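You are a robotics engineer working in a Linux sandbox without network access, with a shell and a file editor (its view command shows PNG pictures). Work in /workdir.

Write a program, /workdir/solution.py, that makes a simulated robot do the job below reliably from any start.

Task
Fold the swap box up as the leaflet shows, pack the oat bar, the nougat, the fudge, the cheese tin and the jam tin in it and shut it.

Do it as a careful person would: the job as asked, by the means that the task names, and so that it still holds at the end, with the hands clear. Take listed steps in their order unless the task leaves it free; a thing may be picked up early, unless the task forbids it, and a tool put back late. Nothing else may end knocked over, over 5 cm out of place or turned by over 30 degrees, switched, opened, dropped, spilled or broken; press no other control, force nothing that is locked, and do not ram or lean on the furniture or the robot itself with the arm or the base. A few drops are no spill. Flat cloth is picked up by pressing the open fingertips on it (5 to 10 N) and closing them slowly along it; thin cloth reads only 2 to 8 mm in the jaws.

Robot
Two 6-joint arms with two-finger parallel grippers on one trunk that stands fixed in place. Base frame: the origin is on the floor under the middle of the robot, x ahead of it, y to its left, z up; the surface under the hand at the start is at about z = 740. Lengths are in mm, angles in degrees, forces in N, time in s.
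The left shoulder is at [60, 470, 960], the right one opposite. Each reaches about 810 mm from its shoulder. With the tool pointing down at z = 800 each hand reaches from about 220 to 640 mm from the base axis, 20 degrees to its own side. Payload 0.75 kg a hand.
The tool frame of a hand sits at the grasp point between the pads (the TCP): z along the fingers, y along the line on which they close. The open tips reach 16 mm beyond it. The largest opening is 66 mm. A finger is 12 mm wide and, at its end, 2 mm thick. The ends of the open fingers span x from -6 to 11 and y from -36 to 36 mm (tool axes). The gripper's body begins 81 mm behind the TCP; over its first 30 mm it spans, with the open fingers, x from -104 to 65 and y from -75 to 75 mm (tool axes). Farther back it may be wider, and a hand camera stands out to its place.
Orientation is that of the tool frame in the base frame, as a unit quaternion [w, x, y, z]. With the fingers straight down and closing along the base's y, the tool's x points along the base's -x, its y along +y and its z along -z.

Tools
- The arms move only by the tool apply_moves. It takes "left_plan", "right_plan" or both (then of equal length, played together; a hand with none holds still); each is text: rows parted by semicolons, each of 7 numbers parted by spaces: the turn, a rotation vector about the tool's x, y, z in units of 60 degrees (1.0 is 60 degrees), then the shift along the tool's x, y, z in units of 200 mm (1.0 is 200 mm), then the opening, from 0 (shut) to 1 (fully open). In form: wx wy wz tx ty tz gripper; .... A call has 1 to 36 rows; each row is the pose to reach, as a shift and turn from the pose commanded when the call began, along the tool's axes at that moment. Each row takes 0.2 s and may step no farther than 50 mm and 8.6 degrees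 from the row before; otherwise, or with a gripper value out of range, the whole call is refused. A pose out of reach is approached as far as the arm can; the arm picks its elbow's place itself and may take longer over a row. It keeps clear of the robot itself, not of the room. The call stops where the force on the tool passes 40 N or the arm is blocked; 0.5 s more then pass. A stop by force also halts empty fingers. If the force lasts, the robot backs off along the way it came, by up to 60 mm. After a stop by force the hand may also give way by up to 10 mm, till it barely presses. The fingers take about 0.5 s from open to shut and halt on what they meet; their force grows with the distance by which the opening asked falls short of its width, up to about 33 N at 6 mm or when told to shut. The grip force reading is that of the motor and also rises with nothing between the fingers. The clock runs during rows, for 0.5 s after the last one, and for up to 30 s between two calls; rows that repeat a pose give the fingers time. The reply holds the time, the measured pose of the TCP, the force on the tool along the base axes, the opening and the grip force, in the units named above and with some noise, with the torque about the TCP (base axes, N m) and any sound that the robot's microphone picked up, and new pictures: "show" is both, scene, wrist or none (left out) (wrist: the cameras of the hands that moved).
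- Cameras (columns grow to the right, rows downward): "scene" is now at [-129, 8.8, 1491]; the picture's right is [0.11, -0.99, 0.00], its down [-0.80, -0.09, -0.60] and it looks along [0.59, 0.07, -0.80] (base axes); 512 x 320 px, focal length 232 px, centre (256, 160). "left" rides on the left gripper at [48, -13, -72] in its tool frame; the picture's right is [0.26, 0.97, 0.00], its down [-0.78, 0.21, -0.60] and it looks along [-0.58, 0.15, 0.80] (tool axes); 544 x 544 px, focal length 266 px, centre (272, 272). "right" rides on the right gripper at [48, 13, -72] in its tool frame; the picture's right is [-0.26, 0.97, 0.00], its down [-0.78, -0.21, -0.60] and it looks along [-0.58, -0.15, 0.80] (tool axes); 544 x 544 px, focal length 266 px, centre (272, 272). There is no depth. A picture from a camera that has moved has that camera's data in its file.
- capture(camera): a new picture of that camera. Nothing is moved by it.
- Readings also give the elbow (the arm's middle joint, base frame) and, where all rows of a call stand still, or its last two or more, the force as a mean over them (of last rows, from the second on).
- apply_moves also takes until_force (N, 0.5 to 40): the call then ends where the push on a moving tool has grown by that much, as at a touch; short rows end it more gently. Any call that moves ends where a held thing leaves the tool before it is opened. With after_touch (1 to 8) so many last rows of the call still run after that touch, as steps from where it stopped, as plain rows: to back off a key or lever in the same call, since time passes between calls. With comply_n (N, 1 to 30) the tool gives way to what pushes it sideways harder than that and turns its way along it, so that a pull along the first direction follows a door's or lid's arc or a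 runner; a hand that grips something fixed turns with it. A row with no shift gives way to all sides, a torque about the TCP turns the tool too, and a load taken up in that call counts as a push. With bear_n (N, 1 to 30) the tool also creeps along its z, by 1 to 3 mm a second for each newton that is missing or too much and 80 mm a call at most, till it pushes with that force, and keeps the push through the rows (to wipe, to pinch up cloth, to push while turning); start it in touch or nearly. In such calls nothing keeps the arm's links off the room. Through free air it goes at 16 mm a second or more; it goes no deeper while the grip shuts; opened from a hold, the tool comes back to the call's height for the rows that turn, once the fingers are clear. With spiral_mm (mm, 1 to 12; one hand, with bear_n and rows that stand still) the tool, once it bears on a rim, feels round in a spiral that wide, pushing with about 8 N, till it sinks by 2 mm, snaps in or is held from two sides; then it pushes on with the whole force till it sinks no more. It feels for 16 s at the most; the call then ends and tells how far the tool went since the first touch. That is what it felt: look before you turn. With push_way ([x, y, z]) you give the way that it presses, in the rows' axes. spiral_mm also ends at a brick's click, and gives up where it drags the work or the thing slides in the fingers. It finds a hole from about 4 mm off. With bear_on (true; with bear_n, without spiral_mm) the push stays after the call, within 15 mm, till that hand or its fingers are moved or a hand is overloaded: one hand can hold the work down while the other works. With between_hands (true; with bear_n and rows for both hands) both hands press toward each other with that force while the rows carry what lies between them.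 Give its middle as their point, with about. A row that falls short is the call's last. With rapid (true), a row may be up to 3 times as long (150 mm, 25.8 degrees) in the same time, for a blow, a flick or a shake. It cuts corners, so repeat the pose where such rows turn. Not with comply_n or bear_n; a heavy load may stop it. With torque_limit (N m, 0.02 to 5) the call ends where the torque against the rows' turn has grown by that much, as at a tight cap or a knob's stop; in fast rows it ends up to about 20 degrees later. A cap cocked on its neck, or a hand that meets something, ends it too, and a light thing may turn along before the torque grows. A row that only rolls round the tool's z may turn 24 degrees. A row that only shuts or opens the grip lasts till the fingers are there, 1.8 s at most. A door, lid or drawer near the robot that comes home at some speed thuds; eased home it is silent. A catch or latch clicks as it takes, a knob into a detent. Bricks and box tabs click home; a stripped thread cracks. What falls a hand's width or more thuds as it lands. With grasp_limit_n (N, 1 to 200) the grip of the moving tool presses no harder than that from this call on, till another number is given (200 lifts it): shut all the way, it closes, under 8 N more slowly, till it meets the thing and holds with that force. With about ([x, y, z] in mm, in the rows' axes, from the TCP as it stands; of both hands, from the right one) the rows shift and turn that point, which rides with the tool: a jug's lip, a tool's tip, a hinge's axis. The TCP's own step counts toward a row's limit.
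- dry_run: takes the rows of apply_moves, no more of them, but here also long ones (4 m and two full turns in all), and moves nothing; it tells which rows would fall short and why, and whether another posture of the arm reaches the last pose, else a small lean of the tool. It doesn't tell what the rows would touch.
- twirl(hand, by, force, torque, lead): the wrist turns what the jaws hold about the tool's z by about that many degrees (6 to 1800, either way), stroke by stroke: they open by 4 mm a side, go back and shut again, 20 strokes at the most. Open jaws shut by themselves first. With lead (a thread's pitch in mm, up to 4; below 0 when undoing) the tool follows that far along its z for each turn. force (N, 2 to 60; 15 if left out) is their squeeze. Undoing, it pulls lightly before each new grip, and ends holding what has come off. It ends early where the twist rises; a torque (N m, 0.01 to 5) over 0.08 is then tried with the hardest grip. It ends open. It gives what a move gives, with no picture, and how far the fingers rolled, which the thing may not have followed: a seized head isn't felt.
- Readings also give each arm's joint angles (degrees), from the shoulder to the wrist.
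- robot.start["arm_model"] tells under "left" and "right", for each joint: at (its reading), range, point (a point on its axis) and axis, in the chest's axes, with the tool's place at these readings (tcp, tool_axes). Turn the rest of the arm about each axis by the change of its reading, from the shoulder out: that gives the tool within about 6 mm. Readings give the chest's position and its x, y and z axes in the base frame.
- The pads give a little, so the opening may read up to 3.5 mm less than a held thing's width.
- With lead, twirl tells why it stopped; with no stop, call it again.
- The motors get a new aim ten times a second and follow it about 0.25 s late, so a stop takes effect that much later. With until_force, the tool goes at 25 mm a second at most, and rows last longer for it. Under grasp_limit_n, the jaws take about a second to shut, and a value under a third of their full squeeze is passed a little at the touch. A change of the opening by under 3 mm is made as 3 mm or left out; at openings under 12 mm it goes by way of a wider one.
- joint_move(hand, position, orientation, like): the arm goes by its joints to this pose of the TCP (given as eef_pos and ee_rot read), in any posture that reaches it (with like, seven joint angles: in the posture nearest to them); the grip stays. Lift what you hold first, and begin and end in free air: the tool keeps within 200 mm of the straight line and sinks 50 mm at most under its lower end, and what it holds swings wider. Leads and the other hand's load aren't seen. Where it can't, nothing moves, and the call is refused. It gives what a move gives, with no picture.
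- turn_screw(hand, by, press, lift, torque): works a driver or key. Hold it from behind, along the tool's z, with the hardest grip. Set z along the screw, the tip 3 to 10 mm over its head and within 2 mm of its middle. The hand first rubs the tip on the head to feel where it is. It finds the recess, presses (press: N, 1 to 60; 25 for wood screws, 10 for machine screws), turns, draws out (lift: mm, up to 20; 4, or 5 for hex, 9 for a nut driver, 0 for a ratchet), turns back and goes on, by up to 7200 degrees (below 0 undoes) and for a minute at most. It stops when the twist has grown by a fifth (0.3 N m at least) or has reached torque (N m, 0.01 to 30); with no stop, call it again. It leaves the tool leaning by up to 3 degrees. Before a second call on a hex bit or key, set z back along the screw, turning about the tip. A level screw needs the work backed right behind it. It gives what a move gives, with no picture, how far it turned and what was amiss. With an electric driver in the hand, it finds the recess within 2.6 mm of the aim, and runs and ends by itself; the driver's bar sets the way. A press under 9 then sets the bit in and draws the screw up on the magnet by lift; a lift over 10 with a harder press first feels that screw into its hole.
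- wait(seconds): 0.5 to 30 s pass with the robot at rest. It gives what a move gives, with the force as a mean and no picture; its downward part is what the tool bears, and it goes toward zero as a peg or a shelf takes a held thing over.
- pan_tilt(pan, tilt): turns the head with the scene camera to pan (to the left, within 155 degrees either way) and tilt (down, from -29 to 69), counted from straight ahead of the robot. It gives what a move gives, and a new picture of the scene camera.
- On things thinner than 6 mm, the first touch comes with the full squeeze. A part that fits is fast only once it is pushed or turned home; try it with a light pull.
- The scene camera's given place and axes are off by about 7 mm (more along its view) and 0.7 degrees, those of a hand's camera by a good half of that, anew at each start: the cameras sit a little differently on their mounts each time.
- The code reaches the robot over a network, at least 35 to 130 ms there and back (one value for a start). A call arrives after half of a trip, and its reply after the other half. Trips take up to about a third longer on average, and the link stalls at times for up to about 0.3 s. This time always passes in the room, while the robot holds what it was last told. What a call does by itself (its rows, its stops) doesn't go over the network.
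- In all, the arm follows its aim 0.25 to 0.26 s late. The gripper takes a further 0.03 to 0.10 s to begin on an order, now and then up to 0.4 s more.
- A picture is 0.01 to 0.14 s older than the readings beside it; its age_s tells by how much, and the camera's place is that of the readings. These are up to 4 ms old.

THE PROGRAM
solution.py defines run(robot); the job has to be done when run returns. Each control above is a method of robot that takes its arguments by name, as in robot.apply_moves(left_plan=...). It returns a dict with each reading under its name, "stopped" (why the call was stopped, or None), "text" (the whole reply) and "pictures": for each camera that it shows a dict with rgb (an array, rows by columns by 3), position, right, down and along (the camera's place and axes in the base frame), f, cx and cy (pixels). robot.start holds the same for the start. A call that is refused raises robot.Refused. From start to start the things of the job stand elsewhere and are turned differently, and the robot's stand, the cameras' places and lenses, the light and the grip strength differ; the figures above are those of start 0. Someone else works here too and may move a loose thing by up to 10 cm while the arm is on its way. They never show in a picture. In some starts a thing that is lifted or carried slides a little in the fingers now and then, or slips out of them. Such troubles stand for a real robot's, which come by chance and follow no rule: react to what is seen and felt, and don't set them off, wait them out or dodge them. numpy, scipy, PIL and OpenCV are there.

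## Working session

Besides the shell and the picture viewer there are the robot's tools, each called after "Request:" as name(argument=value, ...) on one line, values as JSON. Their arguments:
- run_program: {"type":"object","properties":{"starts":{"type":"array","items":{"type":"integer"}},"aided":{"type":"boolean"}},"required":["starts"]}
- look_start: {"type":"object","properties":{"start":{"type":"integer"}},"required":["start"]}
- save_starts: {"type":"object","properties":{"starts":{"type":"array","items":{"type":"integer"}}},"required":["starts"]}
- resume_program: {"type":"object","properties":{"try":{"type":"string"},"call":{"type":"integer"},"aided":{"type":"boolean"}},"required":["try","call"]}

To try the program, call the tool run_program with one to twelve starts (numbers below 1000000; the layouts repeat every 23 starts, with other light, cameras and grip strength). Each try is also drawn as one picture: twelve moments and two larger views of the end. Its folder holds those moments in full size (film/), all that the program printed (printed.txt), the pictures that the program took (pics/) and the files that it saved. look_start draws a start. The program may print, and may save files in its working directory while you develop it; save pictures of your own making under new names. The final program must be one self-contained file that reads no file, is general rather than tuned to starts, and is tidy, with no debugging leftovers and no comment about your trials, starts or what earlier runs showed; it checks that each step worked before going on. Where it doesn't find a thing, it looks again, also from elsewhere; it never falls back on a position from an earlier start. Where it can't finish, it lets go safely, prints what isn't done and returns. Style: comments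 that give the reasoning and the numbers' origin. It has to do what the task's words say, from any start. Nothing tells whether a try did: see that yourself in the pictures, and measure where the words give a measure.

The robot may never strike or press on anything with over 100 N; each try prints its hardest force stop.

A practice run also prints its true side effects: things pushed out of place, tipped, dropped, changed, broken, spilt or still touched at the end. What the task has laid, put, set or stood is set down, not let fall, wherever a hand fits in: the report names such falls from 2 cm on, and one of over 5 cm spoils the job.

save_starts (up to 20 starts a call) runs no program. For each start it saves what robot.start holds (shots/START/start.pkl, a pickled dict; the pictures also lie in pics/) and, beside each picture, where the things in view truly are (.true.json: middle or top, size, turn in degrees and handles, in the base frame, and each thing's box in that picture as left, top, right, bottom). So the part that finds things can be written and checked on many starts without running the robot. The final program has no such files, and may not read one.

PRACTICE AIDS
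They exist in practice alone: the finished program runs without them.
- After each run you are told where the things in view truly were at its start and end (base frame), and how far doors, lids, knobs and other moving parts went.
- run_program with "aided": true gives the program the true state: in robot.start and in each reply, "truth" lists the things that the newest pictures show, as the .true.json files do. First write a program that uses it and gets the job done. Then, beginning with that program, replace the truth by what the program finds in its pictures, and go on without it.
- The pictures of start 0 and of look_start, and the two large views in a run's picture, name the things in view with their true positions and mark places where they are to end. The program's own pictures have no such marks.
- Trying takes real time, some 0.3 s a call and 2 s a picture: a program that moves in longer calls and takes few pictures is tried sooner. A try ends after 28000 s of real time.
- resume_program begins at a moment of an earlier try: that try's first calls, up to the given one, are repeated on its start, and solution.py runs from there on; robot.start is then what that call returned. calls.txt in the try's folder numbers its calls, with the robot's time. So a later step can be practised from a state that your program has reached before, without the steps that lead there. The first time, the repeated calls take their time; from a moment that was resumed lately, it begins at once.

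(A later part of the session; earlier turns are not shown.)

```bash
cd /workdir && cat src/p4.py | tail -n +401; cat sn.py; cat th3.py
```

```text
            hinge, along, inward = box.lid_frame(min(slope, 90), max(slope - 90, 0))
            return self.from_behind(hinge + along * 183 - inward * 2 + box.way(-40, 0), min(slope + 8, 85))

        right.go(*[tipped(a) for a in (5, 10, 15, 20)])
        # The flap's end is now 115 mm up, and 3.5 mm more for each degree of the back wall.
        fork = self.from_behind(box.point(-40, 300, 98 + 3.5 * box["back_wall"]), 35)
        left.jump(moved(fork, Z * 150 - fork.R[:, 2] * 60))
        left.go(moved(fork, -fork.R[:, 2] * 60), fork)
        right.go(*[tipped(a) for a in (15, 10, 5, 0, -3)], load=-Z * 8)
        left.go(*[lifting(slope) for slope in range(30, 101, 5)])
        left.go(*[lifting(slope) for slope in range(100, 24, -8)])
        left.go(moved(left.want, box.way(0, 8, -12)), moved(left.want, box.way(0, 75, 15)))
        right.go(tipped(0), load=0)
        self.release_wall()
        self.look(OVER_LID)

    def flap(self):
        arm = self.left
        self.carry(AT_LID[LEFT])
        self.brace(HOLD_LID, OVER_LID)
        box = self.box
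        start = box["flap"], box["back_wall"], box["lid"]

        def pinch(flap, back_wall, lid, opening=0, radius=14):
            hinge, along, inward = box.lid_frame(back_wall, lid)
            point = hinge + along * LID + (along * cos(flap) + inward * sin(flap)) * radius
            return self.from_behind(point, back_wall + lid + flap, opening, 0)

        self.expected = {"back_wall": 27, "flap": 56}
        self.reach(arm, pinch(*start, OPEN, 70))
        arm.go(pinch(*start, OPEN), step=15)
        self.pinch_card(arm)
        arm.go(*[pinch(*angles) for angles in np.linspace(start, (115, 24, 3), 17)[1:]], turn=8.2)
        arm.go(pinch(85, 25, 2), pinch(58, 26, 0), pinch(58, 26, 0, 40), STAY,
               pinch(58, 26, 0, 40, 75), turn=8.2)
        self.look(OVER_LID)

    # Packing

    def is_sighted(self, thing):
        """Other things and their shadows get marks of up to 0.6."""
        return thing.name in self.sightings and self.sightings[thing.name].mark > 0.65

    def search(self, thing):
        """Look over the table and into the box, noting also the things still to come."""
        aims = [(330, -250), (500, -250), tuple(self.box.origin[:2]), (400, -400), (400, -100),
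                (250, -250), (600, -250)]
        for k, aim in enumerate(aims):
            self.aim_camera(self.right, np.r_[aim, TABLE], 330, (8, 0, 0) if k != 2 else (25, 60, 0))
            view = self.view(self.right)
            for other in THINGS:
                known = self.sightings.get(other.name)
                if other.name not in self.finished and not self.is_sighted(other):
                    seen = sight(view, other, np.r_[aim, TABLE + THING_HEIGHT + 1], (150, 240))
                    if seen.mark > (known.mark if known else 0.45):
                        self.sightings[other.name] = seen
            if self.is_sighted(thing):
                break
        if thing.name not in self.sightings:
            raise Trouble(f"the {thing.name} isn't in sight")

    def inspect(self, thing, grasp, near):
        """Look at a thing from 62 mm behind its grasp, where it shows between the fingers."""
        arm, hover = self.right, Pose(grasp.p - grasp.R[:, 2] * 62, grasp.R, OPEN)
        if norm(arm.want.p - hover.p) > 20:
            self.reach(arm, hover)
        # Glare on a label moves off it when the camera moves.
        for shift in (0, Z * 40 + unit(level(SHOULDER[arm.hand] - hover.p)) * Y * 60):
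            arm.go(moved(hover, shift), STAY)
            view = self.view(arm)
            for half in (24, 130):
                seen = sight(view, thing, near, (half, half))
                if seen.mark > 0.6:
                    return seen
        return None

    def plan(self, thing, seen):
        """A grasp of the thing and the pose that sets it down level, both within reach.

        The jaws close across a bar. The hand leans along it as far as the reach calls
        for, and across it only if it must; more than 15 degrees would miss its side.
        A thing that can't go straight to its slot is first moved to a free place.
        """
        arm, opening = self.right, min(OPEN, thing.size[1] + 26)

        def grasp(top, heading, along, across):
            axes = turned(Z * (heading - 90)) @ turned(-Y * across) @ leaning(along, 90)
            # The lowest corner of a fingertip ends 2 to 3.5 mm over the ground.
            clear = max(3.5 + 5 * sin(along), 2 + opening / 2 * sin(abs(across)))
            depth = THING_HEIGHT / 2 - clear
            return tip_at(top - Z * THING_HEIGHT / 2 - axes[:, 2] * depth / axes[2, 2], axes, opening)

        others = [s.top for name, s in self.sightings.items() if name != thing.name]
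        spare = max(grid((400, -260, TABLE + THING_HEIGHT), (60, 90), 30),
                    key=lambda place: min([norm(place - top) for top in others], default=0))
        slot = self.box.point(*thing.slot, CARD + THING_HEIGHT)
        headings = range(-150, 181, 30) if is_tin(thing) else (seen.heading, seen.heading + 180)
        leans = list(product(range(0, 36, 5), (0,) if is_tin(thing) else (0, -8, 8, -15, 15)))
        # A tin lies so near the front wall that the fingers can't lean back far.
        for top, turn, most in ((slot, self.box.yaw, 15 if is_tin(thing) else 35), (spare, 0, 35)):
            for heading, (along, across) in sorted(product(headings, leans), key=lambda option: (
                    option[1][0] + 2.5 * abs(option[1][1]) - 4 * sin(option[0]))):
                pick, put = grasp(seen.top, heading, along, across), grasp(top, 90 + turn, along, across)
                path = [moved(pick, Z * 75), pick, *between(pick, put, 100, 45)]
                if along <= most and arm.room(path) > 0:
                    return pick, put, top
        raise Trouble(f"the {thing.name} is out of reach")

    def route(self, thing, pick, put):
        """A thing stays low until it has to pass the walls, so that a slip is a short fall."""
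        gate = -HALF_V - 60
        if self.box.local(pick.p)[1] < gate:
            before = moved(put, self.box.way(0, min(0, gate - self.box.local(put.p)[1])))
            path = [moved(pick, Z * 30), moved(before, Z * 28), moved(before, Z * 65)]
        else:
            path = [moved(pick, Z * 68)]
        # It goes down as soon as it is 10 mm past the inner wall, and so misses the ears.
        inside = min(0, -74 + thing.size[0] / 2 - thing.slot[1])
        early = moved(put, self.box.way(0, inside))
        return path + [moved(early, Z * 62), moved(early, Z * 22), moved(put, Z * 16)]

    def is_stowed(self, thing, seen):
        """Near its slot, and clear of where the wings and the flap come down."""
        u, v, _ = self.box.local(seen.top + top_outline(thing, seen.heading)[0]).T
        return (np.abs(u).max() < 89 and -74 < v.min() and v.max() < 92
                and norm(self.box.local(seen.top)[:2] - thing.slot) < 18)

    def pack(self, thing):
        arm = self.right
        self.carry(AT_PACK)
        if norm(self.left.want.p - PARKED["left"]) > 20:
            self.park(self.left)
        if not self.is_sighted(thing):
            self.search(thing)
        seen = self.sightings.pop(thing.name)
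        pick, put, top = self.plan(thing, seen)

        # It may have been moved since: the last look comes just before the grasp.
        now = self.inspect(thing, pick, seen.top)
        if now is None:
            return
        if self.is_stowed(thing, now):
            return self.finished.add(thing.name)
        turn = (now.heading - seen.heading + 90) % 180 - 90
        if norm(now.top - seen.top) > 15 or abs(turn) > 15:
            self.sightings[thing.name] = now._replace(mark=1)
            return
        turn = turned(Z * turn)
        pick = Pose(now.top + turn @ (pick.p - seen.top), turn @ pick.R, pick.w)
        arm.go(moved(pick, -pick.R[:, 2] * 45), pick, step=12)
        # Under so light a grip, a fingertip that rests on the ground can't slide.
        for lift in (0, 2.5, 2.5):
            arm.by(Z * lift)
            arm.grip(0, force=thing.grip)
            width = arm.pose.w
            if width < thing.size[1] + 3:
                break
        if abs(width - thing.size[1]) > 7:
            raise Trouble(f"the {thing.name} isn't in the jaws")

        arm.carrying = True
        arm.go(*[pose._replace(w=0) for pose in self.route(thing, pick, put)], step=20)
        if arm.pose.w < width - 6:
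            raise Trouble(f"the {thing.name} has slipped out")
        arm.land(3)
        arm.carrying = False
        arm.go(Pose(w=min(OPEN, width + 8)), STAY, load=0)
        arm.by(-put.R[:, 2] * 62, step=15)
        arm.take_height()
        now = self.inspect(thing, put, top)
        if now and self.is_stowed(thing, now):
            self.finished.add(thing.name)
        elif now:
            self.sightings[thing.name] = now._replace(mark=1)

    # Shutting

    def is_shut(self):
        return "lid" in self.finished and self.box["lid"] > 90 and self.box["flap"] > 70

    def shut(self):
        """Swing the lid over, tuck its flap in behind the inner wall and press it home."""
        left, right = self.left, self.right
        self.look(OVER_LID)
        slope = self.box["back_wall"] + self.box["lid"]
        if slope < 100:
            self.carry(AT_PACK)
        self.expected = {"back_wall": 88, "lid": 94, "flap": 85}
        if slope < 100:
            self.swing_lid()
        else:
            self.reach(right, self.on_lid(slope - 5, gap=35))
        if slope < 165:
            self.tuck_flap(slope if slope >= 100 else 156)
        right.go(self.on_lid(179, flap=0), step=5)
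        right.land(12)
        right.bear(20)
        # A thing under the flap or a wing would hold the lid 14 mm up.
        if self.box.local(right.tip())[2] < WALL + CARD + 7:
            self.finished.add("lid")
            self.box = self.box.bent(**self.expected)
            del self.expected["back_wall"]
        self.leave()
        self.link.call("wait", seconds=3)       # a lid that doesn't hold has risen by then
        self.look(FROM_FRONT)

    def swing_lid(self):
        """The left fingertips raise the back wall by the lid, and bend that to 66 degrees."""
        left, right, box = self.left, self.right, self.box

        def pushing(back_wall, lid, slope, up, gap=CARD):
            hinge, along, inward = box.lid_frame(back_wall, lid)
            return tip_at(hinge + along * up - inward * gap, leaning(90 - slope, box.yaw - 90))

        # A lid that has been bent before is pushed near its hinge, so that it stays straight.
        lid = box["lid"]
        start = box["back_wall"], lid, 22, 152 if lid < 10 else 50
        self.park(left)
        self.pinch_wall()
        first = pushing(*start, gap=12)
        self.reach(left, moved(first, box.way(0, 55, 15)))
        left.go(first)
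        right.go(load=-Z * 4)
        left.go(*[pushing(*step) for step in np.linspace(start, (90, max(lid, 8), 26, start[3] - 12), 10)],
                pushing(90, max(lid, 18), 28, 140), step=12)
        # The right hand leans out of the lid's way, and stays as a stop for the box.
        right.go(self.before_front(2, 20, 32, 0), STAY,
                 *[self.before_front(2 + tilt / 60, 20 + 0.3 * tilt, 32, tilt) for tilt in (15, 30, 45, 55)],
                 load=0)
        left.go(*[pushing(90, max(lid, angle), 26 + angle / 4, up)
                  for angle, up in ((28, 138), (40, 132), (50, 120), (60, 105))], step=10)
        right.by(box.way(0, -70, 10))
        left.go(pushing(90, 66, 42, 100), step=5)
        right.go(tip_at(box.point(0, -150, 160), self.on_lid(156).R), self.on_lid(156, gap=35),
                 self.on_lid(161), step=20)
        left.go(pushing(90, 66, 42, 100, gap=50), tip_at(box.point(0, 135, 110), left.want.R))

    def on_lid(self, slope, flap=None, lean=30, gap=3.5):
        """The right hand with a finger on the lid and, given its angle, one on the flap.

        Both are 28 mm from the flap's crease, on the outside.
        """
        hinge, along, inward = self.box.lid_frame(90, slope - 90)
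        crease = hinge + along * LID
        upper = crease - along * 28 - inward * gap
        if flap is None:
            return tip_at(upper, self.astride(0, lean).R)
        lower = (crease + (along * cos(flap) + inward * sin(flap)) * 28
                 + (along * sin(flap) - inward * cos(flap)) * 3.5)
        span = upper - lower
        return tip_at((upper + lower) / 2, frame(np.cross(span, self.box.way(1, 0)), span), norm(span))

    def tuck_flap(self, slope):
        """With the left hand as a stop behind the box, push the flap in and lower the lid."""
        left, right, box = self.left, self.right, self.box
        right.go(*[self.on_lid(s) for s in np.arange(slope, 161, 5)], self.on_lid(161), step=10)
        stop = partial(tip_at, axes=leaning(10, box.yaw - 90, 180), opening=OPEN)
        left.jump(stop(box.point(0, 135, 110)))
        left.go(stop(box.point(0, 125, 12)), stop(box.point(0, 100, 12)), step=15)
        left.land(8)
        left.go(load=box.way(0, -5, -18))
        right.go(self.on_lid(161, lean=10), self.on_lid(161, 20), self.on_lid(161, 50), step=8, turn=5)
        # At 112 degrees the flap's end passes inside the inner wall.
        right.drive(*[self.on_lid(161, flap) for flap in (65, 80, 95, 112)], step=5, turn=5,
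                    load=box.way(0, 8), most=20)
        right.go(self.on_lid(166, 112), self.on_lid(171, 112), step=4)
        right.go(self.on_lid(171, 90), self.on_lid(172, 55), self.on_lid(173, 30), self.on_lid(176, 10),
                 step=5, turn=5, load=0)


def run(robot):
    job = Job(robot)
    steps = list(job.steps())
    for k, (_, done, attempt) in enumerate(steps):
        if not job.achieve(done, attempt):
            print("Not done: " + ", ".join(name.replace("_", " ") for name, *_ in steps[k:]))
            break
    else:
        print("The box is folded, packed and shut.")
    job.leave()
from final import *
import final as F
cv2.setNumThreads(1)
LINES={"oat bar":[(48,14,5,.62),(61,5,-8,.42)],"nougat":[(42,13.5,5,.65),(53,5,-7,.42)],"fudge":[(42,16.5,6.3,.68),(47,4,-9,.3)],
 "cheese tin":[(19.5,6.5,7.8,.62),(20,6.5,-2.2,.62),(21.5,3,-10.5,.35)],"jam tin":[(15,6.5,7.8,.62),(12,6.5,-2.2,.55),(21.5,3,-10.5,.35)]}
O=dict(blur=1.2,hp=10,floor=.03,rim=0,margin=3,clip=.5,tinm=4)
def sight(view,thing,middle,half):
    hue,ink=np.array(thing.hue),np.array(thing.ink)
    whole=np.dstack([view.light,view.hue-view.lens.table]).astype(np.float32)
    length,width=np.array(thing.size)/2; bright=np.percentile(view.light,90)
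    heading=0
    for pitch,swing,turn in((2,180,7.5),(1,6,1.5)):
        reach=int(length/pitch+4)
        def mesh(half): return np.meshgrid(*(np.arange(-h,h+1)*pitch for h in half))
        x,y=mesh(np.array(half)//pitch+reach); places=middle+np.dstack([x,y,0*x])
        px=view.project(places); scale=norm(view.eye-middle)/view.focus
        tone=view.sample(cv2.GaussianBlur(whole,(0,0),O['blur']/scale),px)
        off=(tone[...,1:]-hue)@np.c_[unit(hue),unit(hue)[::-1]*[1,-1]]
        like=np.exp(-.5*norm(off/(.05+np.array([.45,.12])*norm(hue)))**2)*(tone[...,0]>(bright-1.3 if ink[0]<0 else 0))
        f=(tone@unit(ink)).astype(np.float32)
        if O['hp']: f=np.tanh((f-cv2.GaussianBlur(f,(0,0),O['hp']/pitch))/O['clip'])*O['clip']
        x,y=mesh((reach,reach)); best=[]
        def mean(im,k): return cv2.filter2D(im.astype(np.float32),-1,(k/np.abs(k).sum()).astype(np.float32))[reach:-reach,reach:-reach]
        for h in heading+np.arange(-swing,swing,turn):
            a,b=x*cos(h)+y*sin(h),y*cos(h)-x*sin(h)
            m=O['margin']; inside=(np.hypot(a,b)<width-O['tinm']) if is_tin(thing) else (np.abs(a)<length-m-2)&(np.abs(b)<width-m+1)
            soft=lambda d:np.clip(.5+d/4,0,1)
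            t=sum(d*soft(l/2-np.abs(a))*soft(hh/2-np.abs(b-c)) for l,hh,c,d in LINES[thing.name])
            plain=inside&(t==0)
            if is_tin(thing): t=t+O['rim']*soft(np.hypot(a,b)-23)
            if O['hp']: t=t-cv2.GaussianBlur(t,(0,0),O['hp']/pitch)
            t=(t-t[inside].mean())*inside; t/=t[inside].std()
            marks=mean(f,t)*np.abs(t).sum()/inside.sum()/np.sqrt(mean(f*f,inside)-mean(f,inside)**2+O['floor']**2)*np.clip(mean(like,plain)/.6,0,1)
            best.append(Sighting(places[reach:-reach,reach:-reach].reshape(-1,3)[marks.argmax()],h,marks.max()))
        middle,heading,mark=max(best,key=lambda s:s.mark); half=(4,4)
    return Sighting(middle,heading,mark)
import sys,pickle,numpy as np,final as F,th,th2,sn,time
from multiprocessing import Pool
F.sight=sn.sight
step=int(sys.argv[1]); names=sys.argv[2].split(',')
for a in sys.argv[3:]: k,v=a.split('='); sn.O[k]=float(v)
th.TH={k:v for k,v in th.TH.items() if any(k.startswith(n) for n in names)}
C=pickle.load(open('/tmp/cases.pkl','rb')); C=[c for i,c in enumerate(C) if i%step==0 or '85_23' in c[0]]; t0=time.time()
R=[x for o in Pool(2).map(th2.one,C) for x in o]; print(len(C),'views',round(time.time()-t0),'s')
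for name in th.TH:
    for inbox in(0,1):
        T=sorted((r for r in R if r[:2]==('T',name) and r[4]==inbox),key=lambda r:r[3])
        if T: print(name,'box'*inbox,len(T),'med %.2f'%np.median([r[3] for r in T]),'p10 %.2f'%np.percentile([r[3] for r in T],10),'low',' '.join(f'{r[2][1:]}={r[3]:.2f}' for r in T[:3]),'| err',np.percentile([r[5] for r in T],(50,100)).round(1),np.max([r[6] for r in T]).round())
    Fs=sorted((r for r in R if r[:2]==('F',name)),key=lambda r:-r[3]); print('    false',' '.join(f'{r[2][1:]}={r[3]:.2f}@{r[4][0]:.0f},{r[4][1]:.0f}' for r in Fs[:4]))
```

```bash
cd /workdir && cat src/p3.py; cat src/dev.py
```

```text
# --------------------------------------------------------------------- the job

# Where a hand holds the box down with its shut fingertips, and how it leans there.
# Each spot is over 12 mm from any crease, whose groove would grip the tips, and each
# lean keeps that hand out of the way of the one that works.
Spot = namedtuple("Spot", "hand u v lean")
DRAG = Spot("left", 0, 60, (25, -60, 0))
SWING = Spot("left", 50, 175, (0, -40, 0))
PIVOT = Spot("right", 0, -58, (32, 75, 0))
HOLD_SIDE = {LEFT: Spot("right", 8, -58, (42, 93, -70)), RIGHT: Spot("right", -8, -58, (40, 90, 70))}
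HOLD_EAR = {(LEFT, BACK): HOLD_SIDE[LEFT],
            (LEFT, FRONT): Spot("right", 58, -128, (37, 88, 167)),
            (RIGHT, BACK): Spot("right", 0, -58, (40, 90, -70)),
            (RIGHT, FRONT): Spot("right", -63, -128, (30, 96, 114))}
HOLD_FRONT = Spot("left", 5, 15, (30, -92, -50))
HOLD_LID = Spot("right", 0, 45, (32, 75, 0))

# Where the box is put for each kind of work, so that both hands reach it and stay off
# the robot's deck. The open blank is 551 mm long, and there are about 600 mm between
# the things on the right and the camera rig's parts on the left.
AT_SIDE = {LEFT: (412, 108), RIGHT: (356, 108)}
AT_EARS = {LEFT: (412, 108), RIGHT: (328, 110)}
AT_FRONT, AT_LOCK = (334, 110), (335, 88)
AT_LID = {LEFT: (430, 38), RIGHT: (400, 38)}
AT_PACK = (336, 50)
YAW = 2.0

# Where a hand's camera looks at the box from: its aim (u, v), height and lean.
Stand = namedtuple("Stand", "hand u v height lean")
ABOVE = {su: Stand("left", 35 * su, 0, 340, (12, 0, 0)) for su in (LEFT, 0, RIGHT)}
FROM_FRONT = Stand("right", 0, -130, 260, (25, 90, 0))
OVER_LID = Stand("left", 0, 190, 420, (15, -20, 0))

# Hand poses (x, y, height, tilt, heading, roll) for the calibration. Each has the
# blank in view wherever it lies, and together they turn every joint widely.
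CALIBRATION = {
    "left": [(430, 70, 210, 35, -130, 140), (280, 40, 140, 25, 60, 80),
             (320, 250, 160, 35, 150, -170), (340, 220, 160, 40, -70, -80),
             (490, -20, 140, 40, -50, 90), (390, 190, 150, 35, 80, -110),
             (300, 140, 160, 35, 170, -20), (310, 30, 170, 35, -30, -150)],
    "right": [(390, -110, 170, 30, -60, 100), (280, 120, 140, 40, 10, 140),
              (520, -90, 220, 25, 60, -80), (310, 160, 160, 40, 90, -60),
              (420, -110, 210, 40, 0, -110), (300, -100, 140, 35, 170, 110),
              (370, -110, 130, 35, 90, 130), (380, -100, 120, 35, 180, -80)]}
PARKED = {"left": (370, 330, 1040), "right": (370, -220, 900)}


class Hands:
    """Looking at the box, getting about it, holding it and shifting it."""

    def __init__(self, robot):
        self.link = Link(robot)
        self.scene = Lens("scene")
        self.arms = {hand: Arm(self.link, hand, Lens(hand)) for hand in SIDE}
        self.left, self.right = self.arms.values()
        self.left.other, self.right.other = self.right, self.left
        self.box = None
        self.expected = {}      # hinges worked on since the last look, and their due angles

    # Looking

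    def view(self, arm=None):
        if arm is None:
            return View(self.scene, self.link.picture("scene"))
        return View(arm.lens, self.link.picture(arm.hand), arm.q, arm.pressing)

    def calibrate(self):
        """Find the blank, and from many views of it the errors of arms and cameras."""
        to_table = np.array([410, 20, TABLE]) - self.link.robot.start["pictures"]["scene"]["position"]
        self.link.call("pan_tilt", pan=bearing(*to_table[:2]),
                       tilt=min(69, bearing(norm(to_table[:2]), -to_table[2])))
        self.park(self.right)
        self.park(self.left)
        lenses = [self.scene, self.left.lens, self.right.lens]
        views = [self.view()]
        for arm in self.arms.values():
            for x, y, height, *lean in CALIBRATION[arm.hand]:
                arm.jump(Pose(np.array([x, y, TABLE + height]), leaning(*lean), OPEN))
                arm.go(STAY)
                views.append(self.view(arm))
            self.park(arm)
        # Anywhere in front of the robot will do as a start: the search is wide.
        flat, spread = np.r_[390, 65, 8, np.zeros(len(INDEX))], np.r_[30, 30, 10, np.zeros(len(INDEX))]
        before, after = (fit([view], find(view, flat, span=184), spread)
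                         for view in (views[0], self.view()))
        state = fit(views, after, spread, (40, 40, 25, 16, 8, 5, 3, 3), lenses=lenses)
        # If someone has moved the blank meanwhile, the views don't belong together.
        if norm(before - after) < 5 and agreement(views) > 0.8:
            self.box = Box(state)
        else:
            for lens in lenses:
                lens.forget()
        for arm in self.arms.values():
            arm.want = arm.pose._replace(w=arm.want.w)

    def aim_camera(self, arm, target, height, lean):
        """Put a hand's camera over target, where its open fingers don't hide that."""
        axes = leaning(*lean)
        ray = axes @ unit([-0.2, 0, 1])
        camera = axes @ [48, -13 * SIDE[arm.hand], -72]
        self.reach(arm, Pose(target + ray * height / ray[2] - camera, axes, OPEN))
        arm.go(STAY)

    def look(self, stand=None):
        """Measure the box's place and the hinges that have been worked on."""
        if stand:
            self.aim_camera(self.arms[stand.hand], self.box.point(stand.u, stand.v), *stand[3:])
        views = [self.view()]
        views += [self.view(arm) for arm in self.arms.values()
                  if stand and arm.hand == stand.hand or norm(arm.pose.p - self.box.origin) < 250]
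        box = measure(views, self.box, self.expected)
        share = agreement(views)
        if share < 0.85:        # it may have been moved a long way
            found = Box(find(views[0], self.box.bent(**self.expected).state))
            other = measure(views, self.box.placed(found.origin, found.yaw), self.expected)
            if agreement(views) > share:
                box, share = other, agreement(views)
        if share < 0.6:
            raise Trouble("the box can't be made out")
        self.box, self.expected = box, {}

    def recover(self):
        """After trouble: get clear, and look until the box is found again."""
        self.back_off()
        if self.box is None:
            return
        for stand in (ABOVE[0], FROM_FRONT, OVER_LID):
            try:
                return self.look(stand)
            except Trouble:
                for arm in self.arms.values():
                    self.park(arm)
                self.expected = {hinge: self.box[hinge] for hinge in INDEX} | self.expected
        raise Trouble("the box can't be found")

    # Getting about

    def travel_height(self, arm):
        """75 mm over the box. The right hand keeps away from a lid that lies back."""
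        if self.box is None:
            return TABLE + 125
        top = 0
        for box in (self.box, self.box.bent(**self.expected)):
            if arm is self.left or box["back_wall"] > 35:
                corners = [slab @ axes.T + origin
                           for axes, origin, slab in zip(*panel_frames(box.state), SLABS)]
                top = max(top, np.concatenate(corners)[:, 2].max())
        return max(TABLE + 125, top + 75)

    def rise(self, arm):
        if arm.pressing:        # let the arm unbend first, or it would drag the box
            arm.go(Pose(arm.pose.p), STAY, STAY, STAY, load=0)
            arm.by(Z * 22, step=8)
            arm.take_height()
        climb = self.travel_height(arm) - arm.want.p[2]
        if climb > 5:
            arm.by(Z * climb, load=0)

    def reach(self, arm, pose):
        """Go up, across and down to pose. An idle hand that is in the way is parked."""
        self.rise(arm)
        over = moved(pose, Z * max(0, self.travel_height(arm) - pose.p[2]))
        if not arm.other.pressing and arm.gap([over, pose]) < 100:
            self.park(arm.other)
        arm.jump(over)
        if over.p[2] > pose.p[2]:
            arm.go(pose)

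    def park(self, arm):
        self.rise(arm)
        arm.jump(Pose(np.array(PARKED[arm.hand], float), leaning(0, 0), arm.want.w))

    def back_off(self):
        """Set down what is carried, let go and rise, the upper hand first."""
        for arm in sorted(self.arms.values(), key=lambda arm: -arm.pose.p[2]):
            for move in (self.set_down, self.withdraw, self.rise, self.rise):
                with suppress(Trouble):     # one way out may be barred, and the next open
                    move(arm)

    @staticmethod
    def set_down(arm):
        carrying, arm.carrying = arm.carrying, False
        if carrying:
            arm.land(3)

    def withdraw(self, arm):
        """Open the jaws if they may hold something, and draw them back off it."""
        if arm.pose.w > 0.8 and arm.tip()[2] < self.travel_height(arm) - 25:
            arm.go(Pose(arm.pose.p, w=min(OPEN, arm.pose.w + 20)), STAY, load=0)
            arm.by(-25 * arm.want.R[:, 2], step=8)

    # Holding and shifting the box

    def is_on(self, spot):
        arm = self.arms[spot.hand]
        return (norm(arm.tip() - self.box.point(spot.u, spot.v, CARD)) < 12
                and norm(turn_of(arm.pose.R.T @ leaning(*spot.lean))) < 9)

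    def touch(self, spot):
        """Set a hand's shut fingertips on a spot."""
        arm = self.arms[spot.hand]
        if not self.is_on(spot):
            self.reach(arm, tip_at(self.box.point(spot.u, spot.v, 14), leaning(*spot.lean)))
            arm.land(8)
        return arm

    def lies_at(self, place, within, skew=7):
        return norm(self.box.origin[:2] - place) < within and abs(self.box.yaw - YAW) < skew

    def brace(self, spot, stand, place=None):
        """Have the box at place, held down on spot, and seen since it was last touched."""
        holder = self.arms[spot.hand]
        for _ in range(4):
            if holder.pressing and self.is_on(spot) and (not place or self.lies_at(place, 16)):
                return
            if place:
                self.bring(place)
            self.rise(holder.other)
            # The folds push the box with up to 13 N, and pads grip card with about 0.8.
            self.touch(spot).bear(18, bear_on=True)
            self.look(stand)
        raise Trouble("the box can't be held")

    def bring(self, place):
        """Turn and slide the open blank to place."""
        for _ in range(4):
            if abs(self.box.yaw - YAW) > 5:
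                self.swing()
            elif not self.lies_at(place, 9):
                self.drag(place)
        if not self.lies_at(place, 16):
            raise Trouble("the blank won't go to its place")

    def swing(self):
        """Turn the blank by its lid, about the right hand's fingertips."""
        self.rise(self.left)
        self.touch(PIVOT).bear(6, bear_on=True)
        arm = self.touch(SWING)
        for _ in range(4):
            angle = YAW - self.box.yaw
            if abs(angle) < 3:
                break
            angle += 2 * np.sign(angle)     # what the arm's give takes up
            pivot = self.right.tip()
            lever = level(arm.tip() - pivot)
            arm.go(*[Pose(arm.want.p + turned(Z * a) @ lever - lever)
                     for a in np.linspace(0, angle, int(abs(angle) / 1.5) + 2)[1:]],
                   load=unit(np.cross(Z, lever)) * 4 * np.sign(angle) - Z * 15)
            origin = pivot + turned(Z * angle) @ (self.box.origin - pivot)
            self.box = self.box.placed(origin, self.box.yaw + angle)
            self.look()
        self.rise(arm)

    def drag(self, place):
        """Slide the blank under the left fingertips, which grip it better than the table."""
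        self.rise(self.right)
        arm = self.touch(DRAG)
        for _ in range(2):
            shift = np.r_[place, TABLE] - self.box.origin
            if norm(shift) < 7:
                break
            arm.by(shift, load=unit(shift) * 4 - Z * 11, step=8)
            arm.go(load=-Z * 8)
            self.box = self.box.placed(place, self.box.yaw)
            self.look()
        self.rise(arm)

    def astride(self, z, tilt=0, v=-88, opening=0, u=0):
        """The right hand from above, with a finger on either side of the front wall."""
        axes = frame(self.box.way(0, sin(tilt), -cos(tilt)), self.box.way(0, 1))
        return tip_at(self.box.point(u, v, z), axes, opening)

    def pinch_wall(self, u=0):
        """Take the finished front wall, which is the box's one stiff handle."""
        self.rise(self.left)
        self.reach(self.right, self.astride(20, opening=28, u=u))
        self.right.grip(0)
        if not 5 < self.right.pose.w < 14:      # it reads about 9 mm
            raise Trouble("the front wall isn't in the jaws")

    def release_wall(self):
        self.right.go(load=0)
        self.right.grip(26)
        self.rise(self.right)

    def carry(self, place):
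        """Slide the box by its front wall."""
        for _ in range(3):
            if self.lies_at(place, 12, skew=5):
                return
            self.pinch_wall()
            self.box = self.box.placed(place, YAW)
            self.right.go(self.astride(21), step=10, turn=2)
            self.release_wall()
            self.look(OVER_LID)
        if not self.lies_at(place, 20):
            raise Trouble("the box won't go to its place")


class Section:
    """The upright plane across a hinge, in which one finger of an open hand works.

    d leads out from the hinge along the flat panel, z up, and t along the hinge, away
    from the arm. The hand leans that way by lean, which lengthens its reach.
    """

    def __init__(self, box, arm, hinge, outward, finger, lean=0):
        self.arm, self.finger, self.lean = arm, finger, lean
        self.origin, self.out = box.point(*hinge), box.way(*outward)
        along = np.cross(self.out, Z)
        self.along = along * np.sign(along @ (self.origin - SHOULDER[arm.hand]))
        self.axes = frame(self.along * sin(lean) - Z * cos(lean), self.out * finger)

    def pose(self, d, z, tilt=8, opening=OPEN, t=0):
        point = self.origin + self.out * d + Z * z + self.along * t
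        return tip_at(point, turned(np.cross(Z, self.out) * tilt) @ self.axes, opening, self.finger)

    def tip(self):
        """The fingertip's d, z and t."""
        return np.array([self.out, Z, self.along]) @ (self.arm.tip(self.finger) - self.origin)


# ======================= development hooks (not part of the final program) =======================
import sys,os,pickle,copy,time
np.set_printoptions(precision=1,suppress=True,linewidth=200)
SHORT=dict(zip(INDEX,'Ls Lfe Lbe Rs Rfe Rbe fw wt iw bw lid flap Lw Rw'.split()))
TN={'swap box '+k.replace('_',' ').replace('flap','lid flap').replace(' wing',' lid wing'):k for k in INDEX}
class D: n=0; job=None; true={k:0 for k in INDEX}; shown=dict(true); fresh=set(); tpose=np.zeros(3); gauge=np.zeros(3); things={}; pics=[]; hist={}; step=0; tilt=0; lastbox=None
def log(*a):
    with open('log.txt','a') as f: print(*a,file=f)
def note(r):
    T={t['name']:t for t in r.get('truth') or []}
    for n,t in T.items():
        if n in TN and 'now' in t: D.true[TN[n]]=t['now']; D.fresh.add(TN[n])
        if n in [x.name for x in THINGS]: D.things[n]=t
    if 'swap box' in T:
        import lib; O,B=lib.boxpose(r); D.tpose=np.r_[O[:2],bearing(*B[:2,0])]; D.tilt=T['swap box']['tilt']
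def changes():
    o=' '.join(f'{SHORT[k]}={v:.0f}' for k,v in D.true.items() if abs(v-D.shown[k])>1.5); D.shown={k:v if abs(v-D.shown[k])>1.5 else D.shown[k] for k,v in D.true.items()}
    if D.lastbox is None or np.abs(D.tpose-D.lastbox).max()>2: o+=f' box{D.tpose.round().astype(int)}'; D.lastbox=D.tpose
    return o+(f' TILT{D.tilt:.0f}' if D.tilt>2 else '')
def where():
    f=sys._getframe(2); o=[]
    while f:
        if isinstance(f.f_locals.get('self'),Hands) and f.f_code.co_name not in('achieve','dev_achieve','dev_look'): o.append(f'{f.f_code.co_name}:{f.f_lineno}' if not o else f.f_code.co_name)
        f=f.f_back
    return o
_call=Link.call
def dev_call(self,name,**kw):
    r=_call(self,name,**kw); D.n+=1; note(r); j=D.job; w=where(); import lib
    a=j.left if 'left_plan' in kw else j.right; B=j.box.axes if j.box else np.eye(3); ch=changes(); x=lib.extra(r)
    quiet=w and w[0].split(':')[0] in('reach','rise','park','aim_camera','calibrate','touch','brace')
    if ch or x or not quiet: log(f"#{D.n} {'<'.join(w[:2])} {a.hand[0].upper()} e{np.round((a.pose.p-a.want.p)@B).astype(int)} F{np.round(np.array(r[a.hand+'_force'])@B).astype(int)} w{a.pose.w:.1f} {'H%.0f '%norm(r[a.other.hand+'_force']) if a.other.pressing and norm(r[a.other.hand+'_force'])>27 else ''}{ch}"+(' !!'+x[:170] if x else ''))
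    q=a.q
    if name=='apply_moves' and min(*(q-LOWEST),*(HIGHEST-q))<2.5: log('  LIMIT',q)
    return r
Link.call=dev_call
def dev_picture(self,camera):
    r=self.robot.capture(camera=camera); note(r); return r['pictures'][camera]
Link.picture=dev_picture
_vinit=View.__init__
def dev_vinit(self,lens,picture,q=None,pressing=False): D.pics.append((lens.name,picture,q,pressing)); _vinit(self,lens,picture,q,pressing)
View.__init__=dev_vinit
def keep(tag,**d):
    j=D.job; os.makedirs('looks',exist_ok=True)
    pickle.dump(dict(d,shots=D.pics,lenses={l.name:(l.errors,l.card,l.table) for l in(j.scene,j.left.lens,j.right.lens)},true=dict(D.true),fresh=set(D.fresh),tpose=D.tpose,gauge=D.gauge,things=dict(D.things)),open(f'looks/{D.n:04d}_{tag}.pkl','wb')); D.pics=[]
_cal=Hands.calibrate
def dev_cal(self):
    D.pics=[]; _cal(self)
    if self.box: D.gauge=self.box.state[:3]-D.tpose
    keep('cal'); log('cal',self.box and self.box.state[:3],D.tpose,D.share,self.scene.errors,self.left.lens.errors,self.right.lens.errors)
Hands.calibrate=dev_cal
_agree=agreement
def agreement(views): D.share=' '.join(f'{v.met}/{v.seen}' for v in views); return _agree(views)
_look=Hands.look
def dev_look(self,stand=None):
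    D.pics=[]; prior,exp=self.box.state,dict(self.expected); v=self.view
    def view(arm=None):
        if arm is None: D.fresh=set()
        return v(arm)
    self.view=view
    try: _look(self,stand)
    finally:
        del self.view; keep('look',prior=prior,expected=exp,got=self.box.state); d=self.box.state[:3]-D.tpose-D.gauge
        bad=np.abs(d).max()>4 or any(k in D.fresh and abs(self.box[k]-D.true[k])>5 for k in INDEX if k in exp)
        log(f"#{D.n} look {self.box.state[:3].round().astype(int)} d{d} {D.share} "+' '.join(f"{SHORT[k]}:{self.box[k]:.0f}/{D.true[k]:.0f}{'' if k in D.fresh else '?'}" for k in exp),changes(),'BADLOOK'*int(bad))
Hands.look=dev_look
_sight=sight
def sight(view,thing,middle,half):
    s=_sight(view,thing,middle,half); t=D.things.get(thing.name); j=D.job
    if D.pics: keep('thing',name=thing.name,middle=middle,half=half,box=j.box.state)
    if s.mark>.3 or half[0]<140: log(f"#{D.n} sight {thing.name} {s.top[:2]} {s.heading:.0f} mark {s.mark:.2f} uv{j.box.local(s.top)[:2].round()}",t and f"d{s.top[:2]-t['centre'][:2]-D.gauge[:2]} z{t['centre'][2]} yaw{t['yaw']} tilt{t.get('tilt')}")
    return s
_recover=Hands.recover
_tinit=Trouble.__init__
def dev_trouble(self,*a): log(f'#{D.n} TROUBLE',*a,where()[:3]); _tinit(self,*a)
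Trouble.__init__=dev_trouble
def snapshot(j):
    return copy.deepcopy(dict(t=j.link.last['t'],step=D.step,clicks=j.link.clicks,box=j.box and j.box.state,expected=j.expected,finished=j.finished,sightings={k:tuple(v) for k,v in j.sightings.items()},
      lenses=[(l.errors,l.card,l.table) for l in(j.scene,j.left.lens,j.right.lens)],arms=[(tuple(a.want),tuple(a.command),a.way,a.load,a.carrying) for a in(j.left,j.right)],D=(D.n,D.true,D.shown,D.tpose,D.gauge,D.things)))
def run(robot):
    j=D.job=Job(robot); first=0; note(robot.start)
    if robot.start['t']>0:
        H=pickle.load(open(open('/workdir/resume.txt').read().split()[0]+'/state.pkl','rb')); s=min(H.values(),key=lambda s:abs(s['t']-robot.start['t']))
        first=s['step']; j.link.clicks=s['clicks']; j.box=Box(s['box']); j.expected=s['expected']; j.finished=s['finished']; j.sightings={k:Sighting(*v) for k,v in s['sightings'].items()}
        for l,v in zip((j.scene,j.left.lens,j.right.lens),s['lenses']): l.errors,l.card,l.table=v
        for a,(w,c,a.way,a.load,a.carrying) in zip((j.left,j.right),s['arms']): a.want,a.command=Pose(*w),Pose(*c)
        D.n,D.true,D.shown,D.tpose,D.gauge,D.things=s['D']; D.hist={k:v for k,v in H.items() if k<=D.n}
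    steps=list(j.steps()); mode=open('/workdir/mode.txt').read().split()
    if 'pack' in mode:
        j.carry=lambda p:None; steps=steps[:1]+[('bring',lambda:j.lies_at((338,62),15),lambda:j.bring((338,62)))]+steps[13:18]
    try:
        for k,(name,done,attempt) in list(enumerate(steps))[first:]:
            D.step=k; log(f'== {k} {name} @{D.n} t{j.link.last["t"]:.0f}')
            def marked():
                D.hist[D.n]=snapshot(j); log(f'-- try @{D.n}'); attempt()
            if not j.achieve(done,marked): print('NOT DONE',k,name,'@',D.n); log('NOT DONE'); break
        else: print('DONE'); log('== DONE')
        j.leave()
    finally: pickle.dump(D.hist,open('state.pkl','wb'))
```

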